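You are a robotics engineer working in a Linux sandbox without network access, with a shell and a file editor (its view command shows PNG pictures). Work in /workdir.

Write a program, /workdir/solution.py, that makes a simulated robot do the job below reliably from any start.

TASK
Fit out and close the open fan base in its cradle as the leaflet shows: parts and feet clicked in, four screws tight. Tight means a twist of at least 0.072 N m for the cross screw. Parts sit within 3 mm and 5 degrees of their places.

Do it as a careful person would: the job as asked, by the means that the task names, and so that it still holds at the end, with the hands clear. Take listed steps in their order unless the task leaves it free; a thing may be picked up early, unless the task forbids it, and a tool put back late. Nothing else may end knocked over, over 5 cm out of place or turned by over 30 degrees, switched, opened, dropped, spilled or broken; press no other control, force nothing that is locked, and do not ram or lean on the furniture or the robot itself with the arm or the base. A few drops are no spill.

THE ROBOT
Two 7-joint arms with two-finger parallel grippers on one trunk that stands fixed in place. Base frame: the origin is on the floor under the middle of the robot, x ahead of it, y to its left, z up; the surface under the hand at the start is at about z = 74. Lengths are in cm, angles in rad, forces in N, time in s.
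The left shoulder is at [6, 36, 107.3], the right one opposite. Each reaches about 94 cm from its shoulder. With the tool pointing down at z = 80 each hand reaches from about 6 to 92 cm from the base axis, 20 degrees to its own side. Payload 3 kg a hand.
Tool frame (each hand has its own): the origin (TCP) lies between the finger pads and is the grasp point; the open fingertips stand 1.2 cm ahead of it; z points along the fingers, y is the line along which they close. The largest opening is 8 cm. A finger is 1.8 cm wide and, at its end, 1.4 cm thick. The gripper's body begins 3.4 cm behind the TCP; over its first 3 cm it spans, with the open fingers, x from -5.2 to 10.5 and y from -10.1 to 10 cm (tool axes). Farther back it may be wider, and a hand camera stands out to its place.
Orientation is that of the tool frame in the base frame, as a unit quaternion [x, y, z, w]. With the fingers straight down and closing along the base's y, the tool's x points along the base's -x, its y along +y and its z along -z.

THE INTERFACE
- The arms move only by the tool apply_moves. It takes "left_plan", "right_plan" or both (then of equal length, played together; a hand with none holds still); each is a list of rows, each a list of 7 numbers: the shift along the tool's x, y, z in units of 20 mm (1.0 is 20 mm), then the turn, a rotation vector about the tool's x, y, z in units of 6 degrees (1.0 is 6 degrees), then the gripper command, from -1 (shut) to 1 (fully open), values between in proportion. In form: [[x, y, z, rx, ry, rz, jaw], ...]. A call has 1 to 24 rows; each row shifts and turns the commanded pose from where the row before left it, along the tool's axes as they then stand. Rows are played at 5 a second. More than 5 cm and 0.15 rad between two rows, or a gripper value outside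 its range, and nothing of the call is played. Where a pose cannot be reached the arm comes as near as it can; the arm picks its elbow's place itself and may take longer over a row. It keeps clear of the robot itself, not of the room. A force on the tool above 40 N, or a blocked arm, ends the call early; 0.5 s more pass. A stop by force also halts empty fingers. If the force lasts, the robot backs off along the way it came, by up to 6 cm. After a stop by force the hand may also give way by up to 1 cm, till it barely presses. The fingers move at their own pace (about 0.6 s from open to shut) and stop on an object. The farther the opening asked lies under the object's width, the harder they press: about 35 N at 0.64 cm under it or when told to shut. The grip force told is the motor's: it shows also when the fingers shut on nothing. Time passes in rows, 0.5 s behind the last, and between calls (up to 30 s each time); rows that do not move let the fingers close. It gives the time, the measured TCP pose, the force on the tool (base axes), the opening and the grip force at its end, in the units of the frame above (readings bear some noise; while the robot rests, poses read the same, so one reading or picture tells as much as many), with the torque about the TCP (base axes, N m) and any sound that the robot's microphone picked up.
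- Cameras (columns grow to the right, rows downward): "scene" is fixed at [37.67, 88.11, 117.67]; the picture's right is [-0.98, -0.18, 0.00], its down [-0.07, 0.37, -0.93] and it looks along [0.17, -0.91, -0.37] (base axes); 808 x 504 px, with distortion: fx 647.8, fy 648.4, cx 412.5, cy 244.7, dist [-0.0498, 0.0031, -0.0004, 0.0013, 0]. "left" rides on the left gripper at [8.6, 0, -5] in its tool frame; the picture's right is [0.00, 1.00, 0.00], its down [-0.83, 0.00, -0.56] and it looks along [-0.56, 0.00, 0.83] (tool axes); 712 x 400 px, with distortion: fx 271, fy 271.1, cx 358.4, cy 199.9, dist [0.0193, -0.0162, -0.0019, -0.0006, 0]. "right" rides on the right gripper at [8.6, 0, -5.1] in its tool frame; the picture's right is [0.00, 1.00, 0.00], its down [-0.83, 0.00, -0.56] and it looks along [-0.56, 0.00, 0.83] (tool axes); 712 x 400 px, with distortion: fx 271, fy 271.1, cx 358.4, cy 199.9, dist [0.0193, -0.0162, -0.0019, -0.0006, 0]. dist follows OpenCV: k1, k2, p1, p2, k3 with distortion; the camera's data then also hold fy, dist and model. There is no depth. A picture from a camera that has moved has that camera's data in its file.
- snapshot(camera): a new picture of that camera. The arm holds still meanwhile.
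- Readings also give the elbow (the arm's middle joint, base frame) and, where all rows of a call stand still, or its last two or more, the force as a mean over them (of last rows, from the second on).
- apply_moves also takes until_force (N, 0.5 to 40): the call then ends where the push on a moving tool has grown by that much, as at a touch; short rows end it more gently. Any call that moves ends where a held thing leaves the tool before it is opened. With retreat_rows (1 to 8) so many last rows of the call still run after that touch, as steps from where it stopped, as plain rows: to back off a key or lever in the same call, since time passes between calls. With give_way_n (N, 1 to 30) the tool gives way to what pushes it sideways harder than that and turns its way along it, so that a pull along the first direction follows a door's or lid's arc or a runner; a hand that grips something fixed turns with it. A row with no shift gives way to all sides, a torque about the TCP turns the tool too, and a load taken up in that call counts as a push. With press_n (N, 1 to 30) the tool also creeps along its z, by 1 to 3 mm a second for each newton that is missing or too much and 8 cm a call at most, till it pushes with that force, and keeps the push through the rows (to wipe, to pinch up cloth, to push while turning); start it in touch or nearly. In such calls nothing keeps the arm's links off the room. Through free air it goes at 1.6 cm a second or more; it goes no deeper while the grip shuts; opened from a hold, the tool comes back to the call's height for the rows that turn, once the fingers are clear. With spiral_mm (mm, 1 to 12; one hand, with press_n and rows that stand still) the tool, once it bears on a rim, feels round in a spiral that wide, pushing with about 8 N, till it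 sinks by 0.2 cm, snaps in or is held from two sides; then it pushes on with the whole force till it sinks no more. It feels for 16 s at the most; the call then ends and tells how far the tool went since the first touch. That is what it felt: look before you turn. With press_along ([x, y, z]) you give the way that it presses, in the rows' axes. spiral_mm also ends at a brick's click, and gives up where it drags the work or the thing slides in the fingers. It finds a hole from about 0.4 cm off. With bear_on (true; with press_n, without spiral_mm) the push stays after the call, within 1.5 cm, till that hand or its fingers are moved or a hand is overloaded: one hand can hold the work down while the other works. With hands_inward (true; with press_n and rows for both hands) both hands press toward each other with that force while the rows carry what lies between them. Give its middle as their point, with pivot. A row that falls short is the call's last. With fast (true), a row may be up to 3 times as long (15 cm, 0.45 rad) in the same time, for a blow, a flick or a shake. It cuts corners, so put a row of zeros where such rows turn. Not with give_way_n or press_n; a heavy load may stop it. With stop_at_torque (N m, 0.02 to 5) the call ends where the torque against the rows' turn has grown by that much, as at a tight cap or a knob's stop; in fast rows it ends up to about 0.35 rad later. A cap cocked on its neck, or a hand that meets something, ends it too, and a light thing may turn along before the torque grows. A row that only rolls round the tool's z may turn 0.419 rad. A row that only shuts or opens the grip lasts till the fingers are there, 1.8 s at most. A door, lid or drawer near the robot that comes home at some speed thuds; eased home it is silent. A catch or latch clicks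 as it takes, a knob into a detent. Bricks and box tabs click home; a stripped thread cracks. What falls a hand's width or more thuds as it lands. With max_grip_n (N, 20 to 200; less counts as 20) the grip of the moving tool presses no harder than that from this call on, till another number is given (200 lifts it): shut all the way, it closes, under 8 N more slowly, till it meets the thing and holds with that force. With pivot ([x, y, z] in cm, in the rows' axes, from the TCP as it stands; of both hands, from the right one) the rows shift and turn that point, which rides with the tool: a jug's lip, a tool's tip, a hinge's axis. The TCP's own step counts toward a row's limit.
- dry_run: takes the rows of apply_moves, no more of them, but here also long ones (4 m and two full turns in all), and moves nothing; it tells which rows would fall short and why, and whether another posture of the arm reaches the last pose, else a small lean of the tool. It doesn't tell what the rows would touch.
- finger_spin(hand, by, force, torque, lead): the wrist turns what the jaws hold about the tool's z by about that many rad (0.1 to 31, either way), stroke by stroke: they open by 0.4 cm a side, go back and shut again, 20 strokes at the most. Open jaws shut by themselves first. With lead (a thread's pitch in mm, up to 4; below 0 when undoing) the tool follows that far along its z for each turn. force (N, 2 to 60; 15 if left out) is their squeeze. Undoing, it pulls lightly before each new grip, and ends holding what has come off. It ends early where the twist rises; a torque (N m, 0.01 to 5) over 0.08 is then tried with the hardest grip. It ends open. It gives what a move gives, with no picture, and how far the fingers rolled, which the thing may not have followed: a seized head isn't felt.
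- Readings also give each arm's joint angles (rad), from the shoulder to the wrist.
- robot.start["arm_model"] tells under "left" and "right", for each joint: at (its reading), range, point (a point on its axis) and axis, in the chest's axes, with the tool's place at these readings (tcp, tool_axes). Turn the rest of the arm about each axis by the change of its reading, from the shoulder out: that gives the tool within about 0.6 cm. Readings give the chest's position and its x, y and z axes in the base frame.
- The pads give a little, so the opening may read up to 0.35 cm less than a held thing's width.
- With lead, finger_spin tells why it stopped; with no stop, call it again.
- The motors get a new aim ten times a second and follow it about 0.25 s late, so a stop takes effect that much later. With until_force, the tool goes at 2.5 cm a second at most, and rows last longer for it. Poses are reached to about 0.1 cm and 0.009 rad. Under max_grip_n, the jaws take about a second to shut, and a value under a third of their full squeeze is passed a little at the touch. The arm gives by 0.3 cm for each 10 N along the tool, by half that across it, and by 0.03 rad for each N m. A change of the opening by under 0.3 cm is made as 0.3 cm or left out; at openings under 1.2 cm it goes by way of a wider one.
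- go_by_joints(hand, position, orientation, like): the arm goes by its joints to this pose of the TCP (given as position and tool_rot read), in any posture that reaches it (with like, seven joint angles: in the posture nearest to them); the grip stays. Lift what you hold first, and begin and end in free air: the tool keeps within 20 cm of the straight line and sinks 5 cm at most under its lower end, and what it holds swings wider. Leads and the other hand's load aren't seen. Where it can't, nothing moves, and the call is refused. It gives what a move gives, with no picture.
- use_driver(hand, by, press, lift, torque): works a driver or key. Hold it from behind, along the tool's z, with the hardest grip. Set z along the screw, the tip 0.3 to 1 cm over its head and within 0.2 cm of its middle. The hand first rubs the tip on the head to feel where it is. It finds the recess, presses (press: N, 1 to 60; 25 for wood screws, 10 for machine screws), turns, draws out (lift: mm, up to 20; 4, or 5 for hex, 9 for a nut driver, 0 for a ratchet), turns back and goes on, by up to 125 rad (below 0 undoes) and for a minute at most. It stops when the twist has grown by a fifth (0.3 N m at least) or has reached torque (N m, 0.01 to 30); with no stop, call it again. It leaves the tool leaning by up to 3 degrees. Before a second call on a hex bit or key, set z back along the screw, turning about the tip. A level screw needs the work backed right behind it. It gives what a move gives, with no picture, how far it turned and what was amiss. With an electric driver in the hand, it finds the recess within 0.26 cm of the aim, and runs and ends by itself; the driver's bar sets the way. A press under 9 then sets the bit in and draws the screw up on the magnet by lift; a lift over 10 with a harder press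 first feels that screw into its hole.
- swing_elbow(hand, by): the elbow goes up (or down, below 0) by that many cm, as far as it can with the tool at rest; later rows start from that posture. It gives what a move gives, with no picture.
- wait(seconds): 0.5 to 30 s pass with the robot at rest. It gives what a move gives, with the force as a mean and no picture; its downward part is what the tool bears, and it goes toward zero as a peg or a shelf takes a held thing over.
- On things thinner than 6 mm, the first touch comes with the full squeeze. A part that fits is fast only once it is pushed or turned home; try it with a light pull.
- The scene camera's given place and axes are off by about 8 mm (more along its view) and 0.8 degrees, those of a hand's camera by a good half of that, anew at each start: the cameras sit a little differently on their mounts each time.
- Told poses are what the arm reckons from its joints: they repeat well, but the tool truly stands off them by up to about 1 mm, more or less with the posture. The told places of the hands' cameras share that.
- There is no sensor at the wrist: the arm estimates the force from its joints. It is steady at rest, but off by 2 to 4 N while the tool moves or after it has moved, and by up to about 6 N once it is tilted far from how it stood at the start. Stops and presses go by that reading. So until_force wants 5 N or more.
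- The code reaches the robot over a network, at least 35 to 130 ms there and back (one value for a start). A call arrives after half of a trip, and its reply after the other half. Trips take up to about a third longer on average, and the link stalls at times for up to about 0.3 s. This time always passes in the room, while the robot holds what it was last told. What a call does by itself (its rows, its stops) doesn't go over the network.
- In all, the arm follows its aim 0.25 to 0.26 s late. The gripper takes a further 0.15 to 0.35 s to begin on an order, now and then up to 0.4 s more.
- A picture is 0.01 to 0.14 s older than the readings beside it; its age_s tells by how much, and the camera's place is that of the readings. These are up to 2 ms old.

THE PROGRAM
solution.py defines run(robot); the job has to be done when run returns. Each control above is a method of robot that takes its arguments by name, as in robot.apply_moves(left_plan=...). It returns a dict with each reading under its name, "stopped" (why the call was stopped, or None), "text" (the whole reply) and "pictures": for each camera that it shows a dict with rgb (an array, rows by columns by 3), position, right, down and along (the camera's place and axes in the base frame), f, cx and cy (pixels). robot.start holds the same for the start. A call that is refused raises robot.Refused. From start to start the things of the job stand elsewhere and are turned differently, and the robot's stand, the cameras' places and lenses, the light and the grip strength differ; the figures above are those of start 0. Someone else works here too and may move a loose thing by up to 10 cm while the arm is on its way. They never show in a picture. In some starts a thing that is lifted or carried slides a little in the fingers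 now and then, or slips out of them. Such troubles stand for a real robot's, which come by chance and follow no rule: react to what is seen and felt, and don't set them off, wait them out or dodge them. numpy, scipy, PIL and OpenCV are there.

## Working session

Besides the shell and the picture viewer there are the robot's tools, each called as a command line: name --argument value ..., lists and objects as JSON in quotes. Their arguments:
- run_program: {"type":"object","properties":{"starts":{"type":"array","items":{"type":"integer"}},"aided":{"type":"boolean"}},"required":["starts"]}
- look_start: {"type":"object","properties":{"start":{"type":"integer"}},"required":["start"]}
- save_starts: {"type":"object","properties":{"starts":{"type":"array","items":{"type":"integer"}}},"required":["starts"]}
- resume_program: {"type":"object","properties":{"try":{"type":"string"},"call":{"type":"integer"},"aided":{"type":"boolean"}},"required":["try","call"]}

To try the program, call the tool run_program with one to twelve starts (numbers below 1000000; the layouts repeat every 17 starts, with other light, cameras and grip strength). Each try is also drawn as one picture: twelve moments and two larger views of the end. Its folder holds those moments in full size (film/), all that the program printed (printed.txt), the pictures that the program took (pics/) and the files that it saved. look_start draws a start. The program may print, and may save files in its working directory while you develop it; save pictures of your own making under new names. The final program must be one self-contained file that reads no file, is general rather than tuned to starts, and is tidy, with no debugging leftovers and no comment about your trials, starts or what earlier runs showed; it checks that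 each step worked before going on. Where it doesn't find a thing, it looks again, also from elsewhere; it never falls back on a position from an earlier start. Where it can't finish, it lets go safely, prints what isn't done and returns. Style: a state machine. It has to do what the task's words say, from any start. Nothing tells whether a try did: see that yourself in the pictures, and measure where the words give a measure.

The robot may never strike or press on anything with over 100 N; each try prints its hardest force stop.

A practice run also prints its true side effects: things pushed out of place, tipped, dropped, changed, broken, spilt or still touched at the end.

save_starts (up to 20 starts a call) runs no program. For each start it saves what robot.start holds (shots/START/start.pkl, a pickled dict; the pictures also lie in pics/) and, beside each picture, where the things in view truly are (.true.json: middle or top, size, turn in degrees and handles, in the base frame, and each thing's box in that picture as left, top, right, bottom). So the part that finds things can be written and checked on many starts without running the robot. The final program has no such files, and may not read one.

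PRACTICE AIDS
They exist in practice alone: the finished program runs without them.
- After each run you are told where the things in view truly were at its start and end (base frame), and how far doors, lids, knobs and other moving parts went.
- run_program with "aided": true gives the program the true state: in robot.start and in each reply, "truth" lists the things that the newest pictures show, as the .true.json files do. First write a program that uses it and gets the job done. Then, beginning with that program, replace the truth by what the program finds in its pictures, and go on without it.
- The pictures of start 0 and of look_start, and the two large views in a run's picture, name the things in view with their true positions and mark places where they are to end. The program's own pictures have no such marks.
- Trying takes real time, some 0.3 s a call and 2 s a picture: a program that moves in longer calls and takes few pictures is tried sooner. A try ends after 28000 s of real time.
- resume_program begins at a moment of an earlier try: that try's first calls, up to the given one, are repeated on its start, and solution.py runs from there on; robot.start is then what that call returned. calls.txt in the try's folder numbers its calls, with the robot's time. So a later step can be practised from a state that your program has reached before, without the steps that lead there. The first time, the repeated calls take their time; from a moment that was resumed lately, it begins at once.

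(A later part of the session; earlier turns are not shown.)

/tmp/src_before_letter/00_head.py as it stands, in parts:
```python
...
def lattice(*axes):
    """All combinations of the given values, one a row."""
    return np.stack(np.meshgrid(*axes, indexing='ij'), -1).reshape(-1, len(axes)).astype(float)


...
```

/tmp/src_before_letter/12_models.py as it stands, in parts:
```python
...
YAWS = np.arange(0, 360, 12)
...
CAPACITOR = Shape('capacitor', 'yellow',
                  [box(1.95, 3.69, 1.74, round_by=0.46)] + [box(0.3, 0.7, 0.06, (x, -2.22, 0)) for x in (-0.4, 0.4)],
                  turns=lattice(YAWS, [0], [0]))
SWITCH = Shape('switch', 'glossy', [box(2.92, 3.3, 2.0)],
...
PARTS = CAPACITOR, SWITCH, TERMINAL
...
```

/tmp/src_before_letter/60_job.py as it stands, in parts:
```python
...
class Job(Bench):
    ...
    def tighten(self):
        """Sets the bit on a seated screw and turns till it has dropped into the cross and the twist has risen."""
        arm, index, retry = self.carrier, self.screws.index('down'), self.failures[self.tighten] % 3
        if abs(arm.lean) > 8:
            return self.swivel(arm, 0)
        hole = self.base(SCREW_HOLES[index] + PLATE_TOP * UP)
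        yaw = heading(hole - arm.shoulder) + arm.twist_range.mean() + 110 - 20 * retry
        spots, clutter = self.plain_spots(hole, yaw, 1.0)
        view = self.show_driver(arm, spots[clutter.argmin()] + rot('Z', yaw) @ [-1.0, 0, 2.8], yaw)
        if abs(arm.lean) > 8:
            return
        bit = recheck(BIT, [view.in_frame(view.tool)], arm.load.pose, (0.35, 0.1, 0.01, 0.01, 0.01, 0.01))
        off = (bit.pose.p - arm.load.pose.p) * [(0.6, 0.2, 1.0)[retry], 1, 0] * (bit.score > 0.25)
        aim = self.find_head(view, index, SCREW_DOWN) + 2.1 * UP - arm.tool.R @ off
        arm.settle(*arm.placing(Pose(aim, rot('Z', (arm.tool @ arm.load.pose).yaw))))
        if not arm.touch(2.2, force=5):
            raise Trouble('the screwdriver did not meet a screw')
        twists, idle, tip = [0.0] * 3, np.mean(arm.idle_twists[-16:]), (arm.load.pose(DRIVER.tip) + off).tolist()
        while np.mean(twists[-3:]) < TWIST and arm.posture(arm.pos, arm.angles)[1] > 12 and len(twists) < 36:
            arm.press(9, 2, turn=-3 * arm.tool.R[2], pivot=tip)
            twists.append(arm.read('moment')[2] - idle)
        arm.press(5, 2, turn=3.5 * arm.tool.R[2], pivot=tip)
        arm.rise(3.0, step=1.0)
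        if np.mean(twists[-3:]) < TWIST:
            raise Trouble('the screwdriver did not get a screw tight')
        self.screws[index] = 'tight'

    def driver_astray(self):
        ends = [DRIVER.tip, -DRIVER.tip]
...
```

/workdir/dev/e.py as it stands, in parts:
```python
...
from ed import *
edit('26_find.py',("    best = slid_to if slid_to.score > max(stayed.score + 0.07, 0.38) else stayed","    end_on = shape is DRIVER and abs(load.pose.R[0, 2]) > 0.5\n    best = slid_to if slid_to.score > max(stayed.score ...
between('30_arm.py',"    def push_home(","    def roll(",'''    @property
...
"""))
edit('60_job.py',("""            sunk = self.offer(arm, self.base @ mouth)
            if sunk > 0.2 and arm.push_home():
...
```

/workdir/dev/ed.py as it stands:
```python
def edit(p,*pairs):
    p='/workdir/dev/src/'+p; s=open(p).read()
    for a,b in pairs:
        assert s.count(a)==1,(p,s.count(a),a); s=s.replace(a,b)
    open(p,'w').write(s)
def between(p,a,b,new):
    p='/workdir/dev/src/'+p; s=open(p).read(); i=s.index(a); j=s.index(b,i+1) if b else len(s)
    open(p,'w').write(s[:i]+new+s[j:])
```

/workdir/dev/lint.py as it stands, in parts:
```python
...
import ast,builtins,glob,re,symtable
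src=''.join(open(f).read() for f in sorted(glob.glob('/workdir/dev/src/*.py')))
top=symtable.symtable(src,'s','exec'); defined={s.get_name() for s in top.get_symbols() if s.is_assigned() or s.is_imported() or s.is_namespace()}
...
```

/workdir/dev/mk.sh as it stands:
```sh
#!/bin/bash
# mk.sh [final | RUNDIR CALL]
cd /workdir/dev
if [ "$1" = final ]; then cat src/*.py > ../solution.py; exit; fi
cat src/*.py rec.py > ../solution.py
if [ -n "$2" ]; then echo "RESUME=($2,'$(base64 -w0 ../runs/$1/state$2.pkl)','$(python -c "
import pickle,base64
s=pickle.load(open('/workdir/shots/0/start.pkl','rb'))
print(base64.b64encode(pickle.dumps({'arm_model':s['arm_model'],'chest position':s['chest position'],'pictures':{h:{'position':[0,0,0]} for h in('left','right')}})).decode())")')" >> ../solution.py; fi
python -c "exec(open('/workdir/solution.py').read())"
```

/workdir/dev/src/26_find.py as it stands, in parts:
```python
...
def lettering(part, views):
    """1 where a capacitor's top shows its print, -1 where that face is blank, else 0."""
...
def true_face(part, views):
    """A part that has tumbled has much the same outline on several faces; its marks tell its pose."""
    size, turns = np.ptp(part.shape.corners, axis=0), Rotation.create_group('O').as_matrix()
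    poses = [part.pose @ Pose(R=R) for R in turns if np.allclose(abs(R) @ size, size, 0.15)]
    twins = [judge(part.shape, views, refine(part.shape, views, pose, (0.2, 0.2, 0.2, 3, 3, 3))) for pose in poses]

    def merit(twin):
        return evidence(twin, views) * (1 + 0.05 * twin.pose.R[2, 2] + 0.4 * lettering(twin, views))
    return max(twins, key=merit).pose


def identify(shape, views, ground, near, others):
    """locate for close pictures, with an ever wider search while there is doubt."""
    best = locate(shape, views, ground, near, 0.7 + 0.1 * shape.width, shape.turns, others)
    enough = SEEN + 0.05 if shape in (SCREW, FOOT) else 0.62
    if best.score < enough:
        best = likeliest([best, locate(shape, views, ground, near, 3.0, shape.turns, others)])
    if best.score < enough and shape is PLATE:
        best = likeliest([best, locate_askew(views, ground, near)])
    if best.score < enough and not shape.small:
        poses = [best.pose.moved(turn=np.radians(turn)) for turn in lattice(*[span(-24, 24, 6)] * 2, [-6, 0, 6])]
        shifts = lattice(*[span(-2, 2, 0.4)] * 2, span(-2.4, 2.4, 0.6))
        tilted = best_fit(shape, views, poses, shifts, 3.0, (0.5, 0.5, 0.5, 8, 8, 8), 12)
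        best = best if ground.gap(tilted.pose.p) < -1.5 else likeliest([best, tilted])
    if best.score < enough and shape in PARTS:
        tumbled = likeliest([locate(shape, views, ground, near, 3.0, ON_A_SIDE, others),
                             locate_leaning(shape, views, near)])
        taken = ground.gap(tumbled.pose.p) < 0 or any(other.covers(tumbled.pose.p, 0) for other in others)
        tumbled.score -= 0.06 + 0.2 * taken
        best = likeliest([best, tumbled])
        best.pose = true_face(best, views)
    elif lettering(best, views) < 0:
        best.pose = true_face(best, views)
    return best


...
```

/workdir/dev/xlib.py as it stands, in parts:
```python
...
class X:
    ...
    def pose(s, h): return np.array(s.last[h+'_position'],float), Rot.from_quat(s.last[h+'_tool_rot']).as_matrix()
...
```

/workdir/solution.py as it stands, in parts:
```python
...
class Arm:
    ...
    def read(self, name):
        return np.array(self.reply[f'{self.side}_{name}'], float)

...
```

```bash
cd /workdir && python - <<'E'
import sys
sys.path.insert(0,'/workdir/dev')
from ed import *
edit('26_find.py',
("""    if best.score < enough and shape in PARTS:
        tumbled =""","""    may_have_tumbled = best.score < enough and shape in PARTS
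    if may_have_tumbled:
        tumbled ="""),
("""        best.pose = true_face(best, views)
    elif lettering(best, views) < 0:
        best.pose""","""    if may_have_tumbled or shape is CAPACITOR:
        best.pose"""),
('"""A part that has tumbled has much the same outline on several faces; its marks tell its pose."""',
 '"""A part has much the same outline in several poses; its pins, marks and print tell the true one."""'))
edit('12_models.py',("""for x in (-0.4, 0.4)],
                  turns=lattice(YAWS, [0], [0]))""","""for x in (-0.4, 0.4)],
                  turns=lattice(np.arange(0, 360, 6), [0], [0]))"""))
E
dev/mk.sh final && python dev/lint.py; cat dev/src/30_arm.py dev/src/40_plan.py
```

```text
2098 lines; long: []

# ---------------------------------------------------------------------------------- moving

def hand_rot(angles):
    """The tool's axes for (yaw, pitch, roll). All zero: fingers down, camera toward the robot.

    A positive pitch lowers the camera's side of the hand.
    """
    turn = Rotation.from_euler('ZXY', np.asarray(angles, float)[..., [0, 2, 1]] * [1, 1, -1], degrees=True)
    return turn.as_matrix() * [-1, 1, -1]


def hand_angles(R, near_yaw):
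    a = Rotation.from_matrix(R * [-1, 1, -1]).as_euler('ZXY', degrees=True)[..., [0, 2, 1]] * [1, -1, 1]
    a[..., 0] = near_yaw + wrap(a[..., 0] - near_yaw)
    return a


def finger_points(width):
    """Points on the fingers' outside, in the tool frame."""
    across = span(-0.9, 0.9, 0.6)
    one = np.vstack([lattice(across, span(0, 1.45, 0.5), [1.2]), lattice([-0.9, 0.9], [0, 1.5], [0.4, -0.6]),
                     lattice([-1, 0, 1], [2.1], [-1.6]), lattice([-1, 0, 1], [2.7], [-2.8])]) + [0, width / 2, 0]
    return np.vstack([one, one * [1, -1, 1]])


PADS = np.array([0, 0, 0.3])                                       # the middle between the pads
STROKE = 264                                                       # how far the wrist turns a screw at one go
HAND_POINTS = np.vstack([
    lattice([-1.8, 0, 1.8], span(-10.1, 10.1, 1.5), [-3.4]),       # palm
    lattice([-3.2, 3.2], span(-10.1, 10.1, 3), [-8]),
    lattice([-3.4, -5.3], [-2, 0, 2], [-4.4, -6.2, -8, -9.8]),     # box behind the palm
    lattice([4, 6.5], [-2.3, 0, 2.3], [-5]),                       # camera on its bracket
    lattice([8.5, 10.5], [-2.3, 0, 2.3], [-3.5]),
    lattice([11.8], [-2.3, 2.3], [-5.6]),
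    ring(4.6, -12, 8), ring(6, -18, 8), ring(6, -26, 8)])          # wrist


class Ground:
    """Heights of all that stands on the bench, on a grid round the cradle."""
    CELL = 0.1
    CORNER = np.array([-45.0, -75.0])
    SIZE = (950, 1350)
    MARGINS = (0.1, 0.5, 1.2)

    def __init__(self, cradle, closed=False, solids=()):
        self.to_cradle = cradle.inv()
        heights = np.full(self.SIZE, TABLE, np.float32)
        x = self.CORNER[0] + self.CELL * np.arange(self.SIZE[0])[:, None]
        y = self.CORNER[1] + self.CELL * np.arange(self.SIZE[1])[None, :]
        for edge, low, high in LEAFLETS:
            heights += np.clip((x - edge) * 1.5, 0, 28) * ((low < y) & (y < high))
        self.paint(heights, FIXTURES + ([PLATE_EDGE + PLATE_TOP * UP] if closed else HOLLOW))
        solids = sorted(map(self.to_cradle, solids), key=lambda points: points[:, 2].max())
        heights = np.maximum(heights, self.paint(np.zeros_like(heights), solids))
        sizes = [2 * round(m / self.CELL) + 1 for m in self.MARGINS]
        self.maps = [cv2.dilate(heights, cv2.getStructuringElement(cv2.MORPH_ELLIPSE, (n, n))) for n in sizes]

    def paint(self, heights, solids):
        for points in solids:
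            hull = cv2.convexHull(np.round((points[:, 1::-1] - self.CORNER[::-1]) / self.CELL).astype(np.int32))
            cv2.fillConvexPoly(heights, hull, float(points[:, 2].max()))
        return heights

    def gap(self, points, margin=0):
        """How high the points are above what is under them, widened by one of the MARGINS."""
        cell = np.round((self.to_cradle(points)[..., :2] - self.CORNER) / self.CELL).astype(int)
        cell = np.clip(cell, 0, np.array(self.SIZE) - 1)
        return points[..., 2] - self.maps[margin][cell[..., 0], cell[..., 1]]

    def clearance(self, points, pos, R, margin):
        return self.gap(points @ np.swapaxes(R, -1, -2) + pos[..., None, :], margin).min(-1)

    def room(self, pos, angles, width, margin=0):
        """Free height under a hand; its body is given a wider berth than its fingers."""
        R = hand_rot(angles)
        return np.minimum(self.clearance(finger_points(width), pos, R, margin),
                          self.clearance(HAND_POINTS, pos, R, min(margin + 1, 2)) - 0.2)


class Arm:
    """One arm. It keeps the commanded pose, since the robot takes steps from that."""
    UPPER, FORE, WRIST, FLANGE = 32.66, 39.28, 8.8, 20.7
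    REACH = 71.0

    def __init__(self, robot, side):
        self.robot, self.side = robot, side
        self.sign = 1 if side == 'left' else -1
        model = robot.start['arm_model'][side]
        self.shoulder = np.add(robot.start['chest position'], model['point'][0])
        self.twist_range = np.sort(self.sign * np.degrees(model['range'][6]))
        self.rest, self.other_rest = lattice([38], [50 * self.sign, -50 * self.sign], [108])
        self.reply = robot.start
        self.first_joints = self.read('joint angles').tolist()
        self.angles = np.zeros(3)
        self.jaw = 8.0
        self.parked = False
        self.heard = ''                        # the sounds since it last went to touch something
        self.idle_twists = [0.0]               # what the upright hand has read while it turned nothing
        self.cradle = None                     # the cradle's place as this arm reckons it
        self.pick = None                       # its last grasp
        self.load = None                       # the thing in the hand, with its pose in the tool frame
        self.mount = Pose()                    # how the camera sits off its told place
        self.gain = np.ones(3, np.float32)     # the camera's colour balance
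        self.skew = robot.start['pictures'][side]['position'] - self.tool(CAMERA.p)
        self.sync()

    def read(self, name):
        return np.array(self.reply[f'{self.side}_{name}'], float)

    @property
    def tool(self):
        return Pose(self.read('position'), Rotation.from_quat(self.read('tool_rot')).as_matrix())

    @property
    def width(self):
        return float(self.read('width'))

    def sync(self):
        self.pos, self.angles = self.tool.p, hand_angles(self.tool.R, self.angles[0])

    def posture(self, pos, angles):
        """Spare reach (cm), spare turn of the last joint, wrist bend and wrist centre."""
        R = hand_rot(angles)
        z = R[..., 2]
        flange = pos - self.FLANGE * z
        forearm = unit((flange - self.shoulder) * [1, 1, 0])
        for _ in range(3):
            back = -unit(forearm - z * dot(forearm, z)[..., None])
            wrist = flange + self.WRIST * back
            line = wrist - self.shoulder
            length = np.linalg.norm(line, axis=-1)
            cosine = (length ** 2 + self.FORE ** 2 - self.UPPER ** 2) / (2 * length * self.FORE)
            slope = np.arcsin(line[..., 2] / length) - np.arccos(np.clip(cosine, -1, 1)) - 0.212
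            forearm = unit(line * [1, 1, 0]) * np.cos(slope)[..., None] + UP * np.sin(slope)[..., None]
        rough = np.asarray(angles)[..., 0] - heading(line)
        twist = rough + wrap(np.degrees(np.arctan2(dot(back, R[..., 1]), dot(back, R[..., 0]))) - rough)
        spare = np.minimum(twist - self.twist_range[0], self.twist_range[1] - twist)
        bend = np.degrees(np.arccos(np.clip(dot(forearm, z), -1, 1)))
        downward = dot(unit(np.cross(forearm, z)), unit(np.cross(UP, forearm))) > -0.45
        return np.minimum(self.REACH - length, length - 24), spare, np.where(downward, bend, -bend), wrist

    def reaches(self, pos, angles, spare_turn=8):
        reach, turn, bend, wrist = self.posture(pos, angles)
        clear = np.minimum(apart(pos, self.other_rest), apart(wrist, self.other_rest)) > 28
        return (reach > 0) & (turn > spare_turn) & (bend > 10) & (wrist[..., 2] > TABLE + 11) & clear

    def unwound(self, pos, angles):
        """The same orientation, with the yaw counted so that the last joint can take it."""
        middle = heading(pos - self.shoulder) + self.twist_range.mean()
        angles = np.array(angles, float)
        angles[..., 0] = middle + wrap(angles[..., 0] - middle)
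        return angles

    def placing(self, tip):
        """The pose of the hand that brings the lower tip of its load to a pose."""
        tool = tip @ (self.load.pose @ Pose(self.load.shape.tip)).inv()
        return tool.p, self.unwound(tool.p, hand_angles(tool.R, 0))

    @property
    def tip(self):
        return self.tool(self.load.pose(self.load.shape.tip))

    def tip_is_at(self, height):
        self.load.pose = self.load.pose.moved(self.tool.R[2] * (height - self.tip[2]))

    @property
    def lean(self):
        return lean_of(self.load.pose)

    def play(self, rows, **options):
        """Plays rows of (shift in cm, turn in degrees, opening in cm). True if none was cut short."""
        rows = np.array(rows, float) / [2, 2, 2, 6, 6, 6, 4] - [0, 0, 0, 0, 0, 0, 1]
        for first in range(0, len(rows), 24):
            plan = {self.side + '_plan': rows[first:first + 24].tolist()}
            self.reply = self.robot.apply_moves(**plan, **options)
            self.heard += ''.join(line for line in self.reply['text'].splitlines() if 'heard' in line)
            if 'press_n' not in options and self.tool.tilt > 168:
                self.idle_twists.append(self.read('moment')[2])
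            if self.load and ('left the tool' in (self.reply['stopped'] or '') or self.width < 0.25):
                self.sync()
                raise Slip(f'the {self.load.shape.name} slipped from the fingers')
            if self.reply['stopped'] or 'out of reach' in self.reply['text']:
                return False
        return True

    def rows(self, path, step=4.5):
        """Rows that lead through the poses (position, angles) of a path."""
        rows, last = [], np.r_[self.pos, self.angles]
        for pos, angles in path:
            goal = np.r_[pos, angles]
            count = max(np.linalg.norm(goal[:3] - last[:3]) / step, np.linalg.norm(goal[3:] - last[3:]) / 8, 1)
            poses = np.linspace(last, goal, int(np.ceil(count)) + 1)
            R = hand_rot(poses[:, 3:])
            shifts = np.einsum('nij,ni->nj', R[:-1], np.diff(poses[:, :3], axis=0))
            turns = Rotation.from_matrix(R[:-1].transpose(0, 2, 1) @ R[1:]).as_rotvec(degrees=True)
            rows += [[*shift, *turn, self.jaw] for shift, turn in zip(shifts, turns)]
            last = goal
        return rows

    def follow(self, path, step=4.5, opening=0.0):
        """Goes along a path, or back again if stopped. The fingers take a new opening between its first and last leg."""
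        rows = self.rows(path, step)
        if opening and opening != self.jaw:
            first, last = len(self.rows(path[:1], step)), len(self.rows(path[:-1], step))
            rows[last:last] = [[0] * 7] * (first + 6 - last)
            rows[first:] = [row[:6] + [opening] for row in rows[first:]]
            self.jaw = opening
        if not self.play(rows):
            why, way = self.reply['stopped'] or 'out of reach', [(self.pos, self.angles), *path]
            self.sync()
            done = np.argmin([np.linalg.norm(np.r_[pos - self.pos, (angles - self.angles) / 3]) for pos, angles in way])
            self.play(self.rows(way[:max(done, 1)][::-1], step))
            self.sync()
            raise Trouble(f'the {self.side} arm stopped: {why}')
        self.pos, self.angles = (np.array(v, float) for v in path[-1])

    def go(self, pos, angles=None, step=4.5):
        self.follow([(pos, self.angles if angles is None else angles)], step)

    def rise(self, height, step=4.5):
        """Goes straight up, and takes up the commanded pose anew if pressing has shifted it."""
        self.go(self.pos + height * UP, step=step)
        off = Rotation.from_matrix(self.tool.R.T @ hand_rot(self.angles)).magnitude()
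        if np.linalg.norm(self.tool.p - self.pos) > 0.2 or off > 0.012:
            self.sync()

    def settle(self, pos, angles):
        """Goes to a pose nearby, and mends what the arm misses it by."""
        for _ in range(4):
            self.go(pos, angles, step=1.0)
            off = Rotation.from_matrix(self.tool.R.T @ hand_rot(angles)).magnitude()
            if np.linalg.norm(self.tool.p - pos) < 0.05 and off < 0.004:
                return
            self.sync()

    def touch(self, depth, force=6):
        """Goes down till it meets something, by some depth at most. True if it did."""
        goal, self.heard = self.pos - depth * UP, ''
        self.play(self.rows([(goal, self.angles)], step=0.15), until_force=force)
        self.pos = goal
        if self.reply['stopped']:
            self.sync()
        return bool(self.reply['stopped'])

    def press(self, force, count, turn=(0, 0, 0), **options):
        """Presses straight down through some rows that may turn the tool."""
        self.play([[0, 0, 0, *turn, self.jaw]] * count, press_n=force, press_along=(-self.tool.R[2]).tolist(), **options)
        self.sync()

    @property
    def clicked(self):
        return 'snap' in self.heard or 'click' in self.heard

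    def push_home(self):
        """Presses the load into its seat and eases off again."""
        for force in (26, 30):
            self.press(force, 8)
            if self.clicked:
                break
        self.press(3, 4)

    def roll(self, turn):
        """Turns the upright hand about its own axis, clockwise as seen from above. True if it got there."""
        steps = np.diff(span(0, turn, 22.1))
        self.angles = self.angles - [turn / 2, 0, 0]
        if not len(steps) or self.play([[0, 0, 0, 0, 0, step, self.jaw] for step in steps]):
            self.angles = self.angles - [turn / 2, 0, 0]
            return True
        self.sync()
        return False

    def stroke(self, yaw):
        """From a yaw on, turns the screw between the fingertips by one stroke. True if they kept hold of it."""
        if not self.roll(self.angles[0] - yaw):
            return False
        self.grip(0.0)
        held = 0.65 < self.width < 1.0 and self.roll(STROKE)
        self.grip(1.8)
        return held

    def grip(self, *openings):
        """Takes the fingers through some openings, one after the other."""
        self.jaw = openings[-1]
        self.play([[0, 0, 0, 0, 0, 0, opening] for opening in (*openings, self.jaw)])

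    def release(self):
        """Opens the hand a little and lifts it clear. What pops out of its seat at that is pushed home again."""
        spare = 1.2 if self.load.shape is DRIVER else 0.6
        self.load, self.heard = None, ''
        self.grip(max(self.width + spare, 1.4))
        self.rise(3.2, step=1.0)
        if 'pop' in self.heard:
            self.grip(0.0)
            self.touch(3.2)
            self.push_home()
            self.rise(3.2, step=1.0)

    def raise_elbow(self):
        with contextlib.suppress(self.robot.Refused):
            self.reply = self.robot.swing_elbow(hand=self.side, by=30)
            self.sync()

    def untwist(self):
        """Takes up the first posture again if the upper arm has turned over, since the arm's errors go with its posture."""
        if abs(self.read('joint angles')[2]) > 1.5:
            with contextlib.suppress(self.robot.Refused):
                self.reply = self.robot.go_by_joints(hand=self.side, position=self.rest.tolist(), orientation=[0, 1, 0, 0],
                                                     like=self.first_joints)
                self.sync()

    def route(self, ground, pos, angles, opening, via=()):
        """A path to a pose that arches over what is in the way and stays within reach.

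        A load is kept low, but for the screwdriver, which may droop and catch.
        """
        corners = np.array([self.pos, *via, pos], float)
        droops = self.load and self.load.shape is DRIVER
        if self.load:
            corners[:, 2] = self.pos[2] if droops else corners[:, 2].min()
        lengths = np.r_[0, np.cumsum(np.linalg.norm(np.diff(corners, axis=0), axis=1) + 1e-6)]
        turn = np.subtract(angles, self.angles)
        t = np.linspace(0, 1, int(max(lengths[-1] / (2.5 if self.load else 4), np.linalg.norm(turn) / 7.5)) + 2)
        points = np.column_stack([np.interp(t * lengths[-1], lengths, c) for c in corners.T])
        points[[0, -1]] = self.pos, pos
        turns = self.angles + t[:, None] * turn
        inner = np.minimum(t, 1 - t)
        if abs(turn[0]) > 40:
            turns[:, 1:] *= np.clip(1 - inner / 0.35, 0, 1)[:, None]
        berth = np.clip(0.25 * lengths[-1] + 0.04 * np.abs(turn).sum(), 0.3, 4 if droops else 1.6)
        for _ in range(3):
            needed = np.pad(points[:, 2] + berth - self.headroom(ground, points, turns, opening), 1, mode='edge')
            points[:, 2] = np.max([points[:, 2], needed[:-2], needed[1:-1], needed[2:]], axis=0)
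            short = np.maximum(0, -self.posture(points, turns)[0]) * (inner > 0) * (apart(points, self.shoulder) > 50)
            points -= unit((points - self.shoulder) * [1, 1, 0]) * short[:, None]
        return list(zip(points, turns)) + [(pos, angles)]

    def headroom(self, ground, pos, angles, opening):
        free = np.min([ground.room(pos, angles, width, 2) for width in span(self.width, opening or self.width, 3)], axis=0)
        if self.load:
            free = np.minimum(free, ground.clearance(self.load.pose(self.load.shape.points), pos, hand_rot(angles), 2))
        return free

    def shoot(self):
        return View(self.robot.snapshot(camera=self.side)['pictures'][self.side], self)


# ---------------------------------------------------------------------------------- planning

# Camera stations round the cradle: x, y, height above the bench, the hand's yaw and pitch.
TOURS = {'left': [(-22, 13, 27, 0, -15), (-12, 1, 22, 0, 0), (1, 2, 27, 55, -8),
                  (0, 13, 22, -90, -10), (16, 9, 23, -180, -25), (4, 0, 20, -180, -30)],
         'right': [(-22, -17, 27, 0, -15), (-12, -6, 22, 0, 0), (3, -14, 27, -65, -12),
                   (0, -17, 22, 90, -10), (16, -11, 23, 180, -25), (4, -4, 20, 180, -30)]}

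# Where a thing stands in close looks: degrees right and down in the picture, and its distance.
CLOSE_LOOKS = np.array([(0, -23, 12), (30, 2, 14), (-30, 2, 14)], float)


def within_reach(arm, pos, angles):
    """The position, drawn toward the shoulder as far as need be."""
    for _ in range(3):
        pos = pos - unit((pos - arm.shoulder) * [1, 1, 0]) * max(0, -arm.posture(pos, angles)[0])
    return pos


def station(arm, frame, x, y, height, yaw, pitch):
    angles = np.array([frame.yaw + yaw, pitch, 0])
    return within_reach(arm, frame([x, y, TABLE + height]) - hand_rot(angles) @ CAMERA.p, angles), angles


def sight_line(angles, right, down):
    """The direction in which the camera sees what stands so many degrees off the picture's middle."""
    return hand_rot(angles) @ CAMERA.R @ unit(np.r_[np.tan(np.radians([right, down])), 1])


def plan_looks(arm, ground, point, zoom, avoid_yaws):
    """Hand poses for close looks at a point from several sides: (cost, arm, positions, angles)."""
    angles = lattice(span(-240, 240, 15), [0, -15, -30], [0])
    rays = np.stack([sight_line(angles, right, down) for right, down, _ in CLOSE_LOOKS], axis=1)
    pos = point - rays * CLOSE_LOOKS[:, 2:] * zoom - hand_rot(angles)[:, None] @ CAMERA.p
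    cost = np.abs(angles[:, 0] - arm.angles[0]) / 120 - angles[:, 1] / 30 + 1.5 * arm.parked
    for i in range(len(CLOSE_LOOKS)):
        for _ in range(3):
            back = np.maximum(0, 1 - ground.room(pos[:, i], angles, 8, 2)) / -rays[:, i, 2]
            pos[:, i] -= rays[:, i] * back[:, None]
            cost += back / 3
        sight = point - rays[:, i, None] * span(2, 10, 0.5)[:, None]
        cost += 3 * (ground.gap(sight - UP, 1).min(1) < 0)
        cost[~arm.reaches(pos[:, i], angles) | (ground.room(pos[:, i], angles, 8, 2) < 0.5)] = np.inf
    for yaw in avoid_yaws:
        cost += 6 * (np.abs(wrap(angles[:, 0] - yaw)) < 80)
    best = cost.argmin()
    return cost[best], arm, pos[best], angles[best]



def detour(cradle, start, goal):
    """Corners of a way that keeps a load beside the cradle for as long as it can."""
    start, goal = cradle.inv()([start, goal])
    corners = lattice([-13, 13], [-18, 18, start[1], goal[1]], [start[2]])
    ways = [[]] + [[a] for a in corners] + [[a, b] for a in corners for b in corners]

    def cost(way):
        legs = np.linspace([start, *way], [*way, goal], 40)
        over = np.all(np.abs(legs[..., :2]) < (9.5, 15), axis=-1).mean(0)
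        return apart(legs[0], legs[-1]) @ (1 + 3 * over) + 2 * len(way)
    return [cradle(corner) for corner in min(ways, key=cost)]
```

```bash
cd /workdir && cat dev/src/20_see.py dev/src/22_spots.py
```

```text
# ---------------------------------------------------------------------------------- seeing

CAMERA = Pose((8.62, 0, -5.05), rot('YZ', -34.22, 90))       # in its hand's frame; axes: right, down, along


def ramp(value, zero, one):
    return np.clip((value - zero) / (one - zero), 0, 1)


def blurred(image, sigma):
    return cv2.GaussianBlur(image, (0, 0), sigma)


def hues(image):
    """Two measures of colour that do not depend on brightness: green over red, green over blue."""
    logs = np.log(image + 4)
    return logs[..., 1] - logs[..., 0], logs[..., 1] - logs[..., 2]


def sample(image, pixels, outside=0.0):
    flat = np.asarray(pixels, np.float32).reshape(-1, 2)
    padded = np.pad(flat, ((0, 256 - len(flat) % 256), (0, 0))).reshape(-1, 256, 2)
    values = cv2.remap(image, padded, None, cv2.INTER_LINEAR, borderValue=(outside,) * 4)
    return values.reshape(-1, *image.shape[2:])[:len(flat)].reshape(np.shape(pixels)[:-1] + image.shape[2:])


class View:
    """A picture from a hand's camera, balanced so that the green bench has its usual colour."""
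    BENCH = np.array([75, 90, 70], np.float32)

    def __init__(self, picture, arm):
        self.arm, self.width = arm, arm.width
        axes = np.column_stack([picture['right'], picture['down'], picture['along']])
        self.told = Pose(picture['position'] - arm.skew, Rotation.from_matrix(axes).as_matrix())
        self.tool = self.told @ CAMERA.inv()
        self.focal = np.array([picture['f'], picture.get('fy', picture['f'])])
        self.centre = np.array([picture['cx'], picture['cy']])
        self.dist = np.array(picture.get('dist', np.zeros(5)), float)
        raw = np.asarray(picture['rgb'], np.float32)
        small = cv2.resize(raw, None, fx=0.125, fy=0.125, interpolation=cv2.INTER_AREA)
        over_red, over_blue = hues(small)
        bench = small[(over_red > 0.1) & (over_blue > 0.08)]
        if len(bench) > 300:
            arm.gain = self.BENCH / np.median(bench, axis=0)
        self.image = raw * arm.gain
        self.size = np.array(raw.shape[1::-1])
        self.ground = None
        self.cache = {}

    @property
    def camera(self):
        return self.told @ self.arm.mount

    def in_frame(self, frame):
        """The same picture, placed in another frame."""
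        twin = copy.copy(self)
        twin.told, twin.tool, twin.ground = frame.inv() @ self.told, frame.inv() @ self.tool, None
        return twin

    def project(self, points):
        c = self.camera.inv()(points)
        depth = np.maximum(c[..., 2], 0.01)
        x, y = c[..., 0] / depth, c[..., 1] / depth
        k1, k2, p1, p2, k3 = self.dist
        r2 = np.minimum(x * x + y * y, 2.8)
        bulge = 1 + r2 * (k1 + r2 * (k2 + r2 * k3)) + np.clip(2 * p1 * y + 2 * p2 * x, -0.05, 0.05)
        return np.stack([x * bulge + p2 * r2, y * bulge + p1 * r2], -1) * self.focal + self.centre

    def scale(self, point):
        """Pixels to the cm at a point."""
        return self.focal[0] / max(self.camera.inv()(point)[2], 1)

    def cached(self, key, make):
        if key not in self.cache:
            self.cache[key] = make()
        return self.cache[key]

    def tint(self, name):
        """For each pixel, from 0 to 1, how well it has the named colour."""
        def make():
            image = blurred(self.image, 1.2)
            (u, v), light = hues(image), image.mean(-1)
            return {'green': lambda: ramp(u, 0.05, 0.12) * ramp(v, 0.08, 0.16),
                    'brown': lambda: ramp(u, -0.1, -0.2) * ramp(v, 0.12, 0.2) * ramp(v, 0.65, 0.5),
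                    'red': lambda: ramp(u, -0.35, -0.55) * ramp(v, 0.35, 0.2),
                    'yellow': lambda: ramp(v, 0.5, 0.8) * ramp(u, 0.12, 0.02) * ramp(u, -0.5, -0.35),
                    'grey': lambda: ramp(u + v, 0.3, 0.18) * ramp(u, -0.2, -0.1) * ramp(np.abs(v - 0.05), 0.25, 0.17),
                    'black': lambda: self.tint('grey') * ramp(light, 100, 70),
                    'glossy': lambda: (self.tint('grey') + self.tint('black')) / 2,
                    'pale': lambda: ramp(u, 0.11, 0.04) * ramp(u, -0.18, -0.1) * ramp(v, 0.38, 0.28) * ramp(light, 55, 80),
                    'glint': lambda: ramp(blurred(self.tint('grey'), 3), 0.02, 0.3) * 1.5 * (
                        blurred(np.linalg.norm(self.grain(0), axis=-1), 3.5) - np.linalg.norm(self.grain(3.5), axis=-1)),
                    }[name]().astype(np.float32)
        return self.cached(name, make)

    @property
    def slopes(self):
        """The slopes of the colours along the rows and the columns; hue counts more than brightness."""
        def make():
            logs = np.sqrt(blurred(self.image, 0.8) + 10)
            logs = logs + 2 * blurred(logs - logs.mean(-1, keepdims=True), 0.6)
            return [cv2.Sobel(logs, cv2.CV_32F, *order, scale=1 / 8) for order in ((1, 0), (0, 1))]
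        return self.cached('slopes', make)

    @property
    def noise(self):
        """The squared slope from which on an edge is believed."""
        return self.cached('noise', lambda: 0.004 + 3 * float(np.median(sum(dot(s, s) for s in self.slopes)[::3, ::3])))

    def grain(self, blur):
        """For each pixel the direction of its edge, as a vector of twice that angle, long if it is clear."""
        def make():
            if blur:
                return blurred(self.grain(0), blur)
            x, y = self.slopes
            xx, yy = dot(x, x), dot(y, y)
            return np.dstack([xx - yy, 2 * dot(x, y)]) / (xx + yy + self.noise)[..., None]
        return self.cached(('grain', blur), make)

    def cover(self, solids, grow):
        """A mask that is 0 where convex solids stand in the picture, widened by some pixels."""
        mask = np.ones(self.size[::-1], np.float32)
        for points in solids:
            pixels = np.clip(self.project(points), -5000, 5000)
            cv2.fillConvexPoly(mask, cv2.convexHull(np.round(pixels).astype(np.int32)), 0)
        return cv2.erode(mask, np.ones((2 * grow + 1,) * 2, np.uint8), borderValue=0)

    @property
    def clear(self):
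        """A mask of the pixels that the hand's own fingers leave free."""
        def make():
            pad = lattice([-0.9, 0.9], [0, 1.5], [-0.7, 1.2])
            stem = np.vstack([lattice([-0.9, 0.9], [0.9, 1.6], [-0.6]), lattice([-1.1, 1.1], [1.7, 2.9], [-3.4])])
            return self.cover([self.tool((part + [0, self.width / 2, 0]) * [1, side, 1])
                               for part in (pad, stem) for side in (1, -1)], 4)
        return self.cached('clear', make)

    def sees(self, points):
        pixels = self.project(points)
        inside = np.all((pixels > 4) & (pixels < self.size - 5), axis=-1)
        between = np.abs(self.tool.inv()(points)[..., 1]) < self.width / 2 - 0.05
        return (sample(self.clear, pixels) > 0.99) | (inside & between)

    def shows(self, points):
        """Like sees, but what stands on the bench hides points too."""
        if self.ground is None:
            return self.sees(points)
        sight = points[..., None, :] + unit(self.camera.p - points)[..., None, :] * span(0.8, 9, 0.6)[:, None]
        return self.sees(points) & (self.ground.gap(sight).min(-1) > 0)


def match_colours(views, patches, poses):
    """The (x, y, yaw) at which patches (points, colour) show their colours best, and how well."""
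    R = Rotation.from_euler('Z', poses[:, 2:], degrees=True).as_matrix()
    score = np.zeros(len(poses))
    for points, colour in patches:
        placed = points @ R.transpose(0, 2, 1) + (poses * [1, 1, 0])[:, None]
        hits, seen = 0, 0.2 * len(points)
        for view in views:
            pixels = view.project(placed)
            clear = sample(view.clear, pixels)
            hits, seen = hits + dot(sample(view.tint(colour), pixels), clear), seen + clear.sum(1)
        score += hits / seen / len(patches)
    return poses[score.argmax()], score.max()


def search_colours(views, patches, centre, ranges):
    """match_colours from coarse to fine, within ranges of (x, y, yaw) round a centre."""
    for steps in ((1.5, 1.5, 10), (0.6, 0.6, 3), (0.2, 0.2, 1)):
        poses = centre + lattice(*(span(-r, r, s) for r, s in zip(ranges, steps)))
        (centre, score), ranges = match_colours(views, patches, poses), 1.2 * np.array(steps)
    return Pose.level(*centre), score


def find_cradle(views):
    patches = [(along_edge(RIM, 2.5, -0.6), 'pale'),
               (np.vstack([along_edge(BOARD, 2.5, -0.6), along_edge(HOLDER, 2.5, -0.6)]), 'brown'),
               (np.vstack([along_edge(BOARD, 2.5, 1.0), along_edge(HOLDER, 2.5, 1.0)]), 'green')]
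    return search_colours(views, patches, np.array([60.0, 0, 0]), (18, 27, 30))



# Round marks: the colour channel that shows them best, the patch's half size, whether their middle
# is light or dark, and the radius and depth of each of the circles that show one within the other.
SPOTS = {'boss': (0, 0.4, -1, [(0.22, 0)]), 'dot': (2, 0.6, 1, [(0.35, 0)]), 'hole': (0, 0.48, -1, [(0.22, 0.12)]),
         'eye': (1, 0.48, -1, [(0.29, 0), (0.29, 0.1), (0.23, 0.21)])}


def find_spot(view, kind, frame, point, radius):
    """Where a round mark is that lies flat in a frame near a point, or None."""
    channel, half, light, circles = SPOTS[kind]
    cell, top = 0.04, circles[0][1]
    n, m = round(half / cell), round((half + radius) / cell)
    steps = np.arange(-m, m + 1) * cell
    patch = sample(view.image, view.project(frame(point + lattice(steps, steps, [-top]))))[:, channel]
    patch = patch.reshape(len(steps), -1)
    if kind == 'eye':
        patch = patch - cv2.medianBlur(np.uint8(np.clip(patch, 0, 255)), 27)      # the plate mirrors the room
    ray, blur = frame.inv()(view.camera.p) - point, max(0.1, 1.8 / view.scale(frame(point)))
    grid = lattice(*[steps[m - n:m + n + 1]] * 2, [0])
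    zones = np.cumprod([ramp(apart(grid, (depth - top) * ray / ray[2]) - size, blur / 2, -blur / 2)
                        for size, depth in circles], axis=0)[::-1]
    templates = np.linalg.qr(np.c_[grid + UP, zones.T])[0].T[3:]
    matches = [cv2.matchTemplate(patch, np.float32(t).reshape(2 * n + 1, -1), cv2.TM_CCOEFF_NORMED) for t in templates]
    match = np.linalg.norm(matches, axis=0) * ramp(light * np.sign(templates[0] @ zones[0]) * matches[0], -0.3, 0)
    i, j = np.unravel_index(match.argmax(), match.shape)
    if match[i, j] < (0.7 if kind == 'eye' else 0.75) or min(i, j) == 0 or max(i, j) == len(match) - 1:
        return None
    fine = [(a - c) / (2 * (a - 2 * b + c) - 1e-9) for a, b, c in (match[i - 1:i + 2, j], match[i, j - 1:j + 2])]
    found = point + np.r_[steps[[i + n, j + n]] + cell * np.array(fine), 0]
    return frame(found) if view.sees(frame(found + ring(half, 0, 6))).all() else None


def find_spots(views, kind, frame, points, radius):
    """(view, points, pixels) for each view that shows some of the marks."""
    sightings = []
    for view in views:
        pairs = [(p, find_spot(view, kind, frame, p, radius)) for p in points[view.sees(frame(points))]]
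        pairs = [(p, view.project(found)) for p, found in pairs if found is not None]
        if pairs:
            sightings.append((view, *map(np.array, zip(*pairs))))
    return sightings


def misses(sightings, frame):
    return np.vstack([np.zeros((0, 2))] + [v.project(frame(points)) - pixels for v, points, pixels in sightings])


def solve(errors, doubts):
    """Robust least squares for corrections of about the size of the doubts. Also counts the good marks."""
    fit = least_squares(lambda x: np.r_[errors(x * doubts).ravel(), 0.2 * x], np.zeros(len(doubts)),
                        loss='soft_l1', f_scale=0.4, xtol=1e-4, ftol=1e-5)
    return fit.x * doubts, np.sum(np.linalg.norm(errors(fit.x * doubts), axis=1) < 1.2)


def slid(frame, x, y, turn):
    return frame.moved((x, y, 0), (0, 0, turn))


def calibrate(arm, views, cradle):
    """Finds how the hand's camera sits on its mount, together with the cradle's and the base's place."""
    base = cradle
    for radius in (2.0, 0.7, 0.3):
        fixed = (find_spots(views, 'dot', cradle, DOTS, radius)
                 + find_spots(views, 'hole', cradle, np.vstack([SCREW_RACK, FOOT_RACK]), radius))
        bosses, mount = find_spots(views, 'boss', base, BOSSES, radius), arm.mount

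        def errors(x):
            arm.mount = mount.moved(x[:3], x[3:6])
            return np.vstack([misses(fixed, slid(cradle, *x[6:9])), misses(bosses, slid(base, *x[9:]))])
        x, good = solve(errors, np.r_[[0.5] * 3, [0.01] * 3, [1, 1, 0.05] * 2])
        cradle, base = slid(cradle, *x[6:9]), slid(base, *x[9:])
    return cradle, base, good
```

```bash
cd /workdir && python - <<'E'
import sys
sys.path.insert(0,'/workdir/dev')
from ed import *
edit('60_job.py',
("""        self.screws[index] = 'tight'
""","""        self.screws[index] = 'tight'
        print(f'Screw {index + 1} is tight at {np.mean(twists[-3:]):.2f} N m.')
"""))
E
python - <<'E'
import glob,re
for f in sorted(glob.glob('/workdir/dev/src/*.py')):
    s=open(f).read()
    t=re.sub(r'\n{4,}','\n\n\n',s).strip('\n')+'\n'
    if '00_' not in f: t='\n\n'+t
    open(f,'w').write(t)
E
dev/mk.sh final && python dev/lint.py; python -c "
import re;s=open('/workdir/solution.py').read();print(len(re.findall(r'\n{4,}',s)), re.findall(r'open\(|pickle|truth|start \d',s))"; md5sum solution.py; cp solution.py dev/final_a.py
```

```text
2098 lines; long: []
0 []
b0e5bdd404c9f9612814f2b277e3144e  solution.py
```

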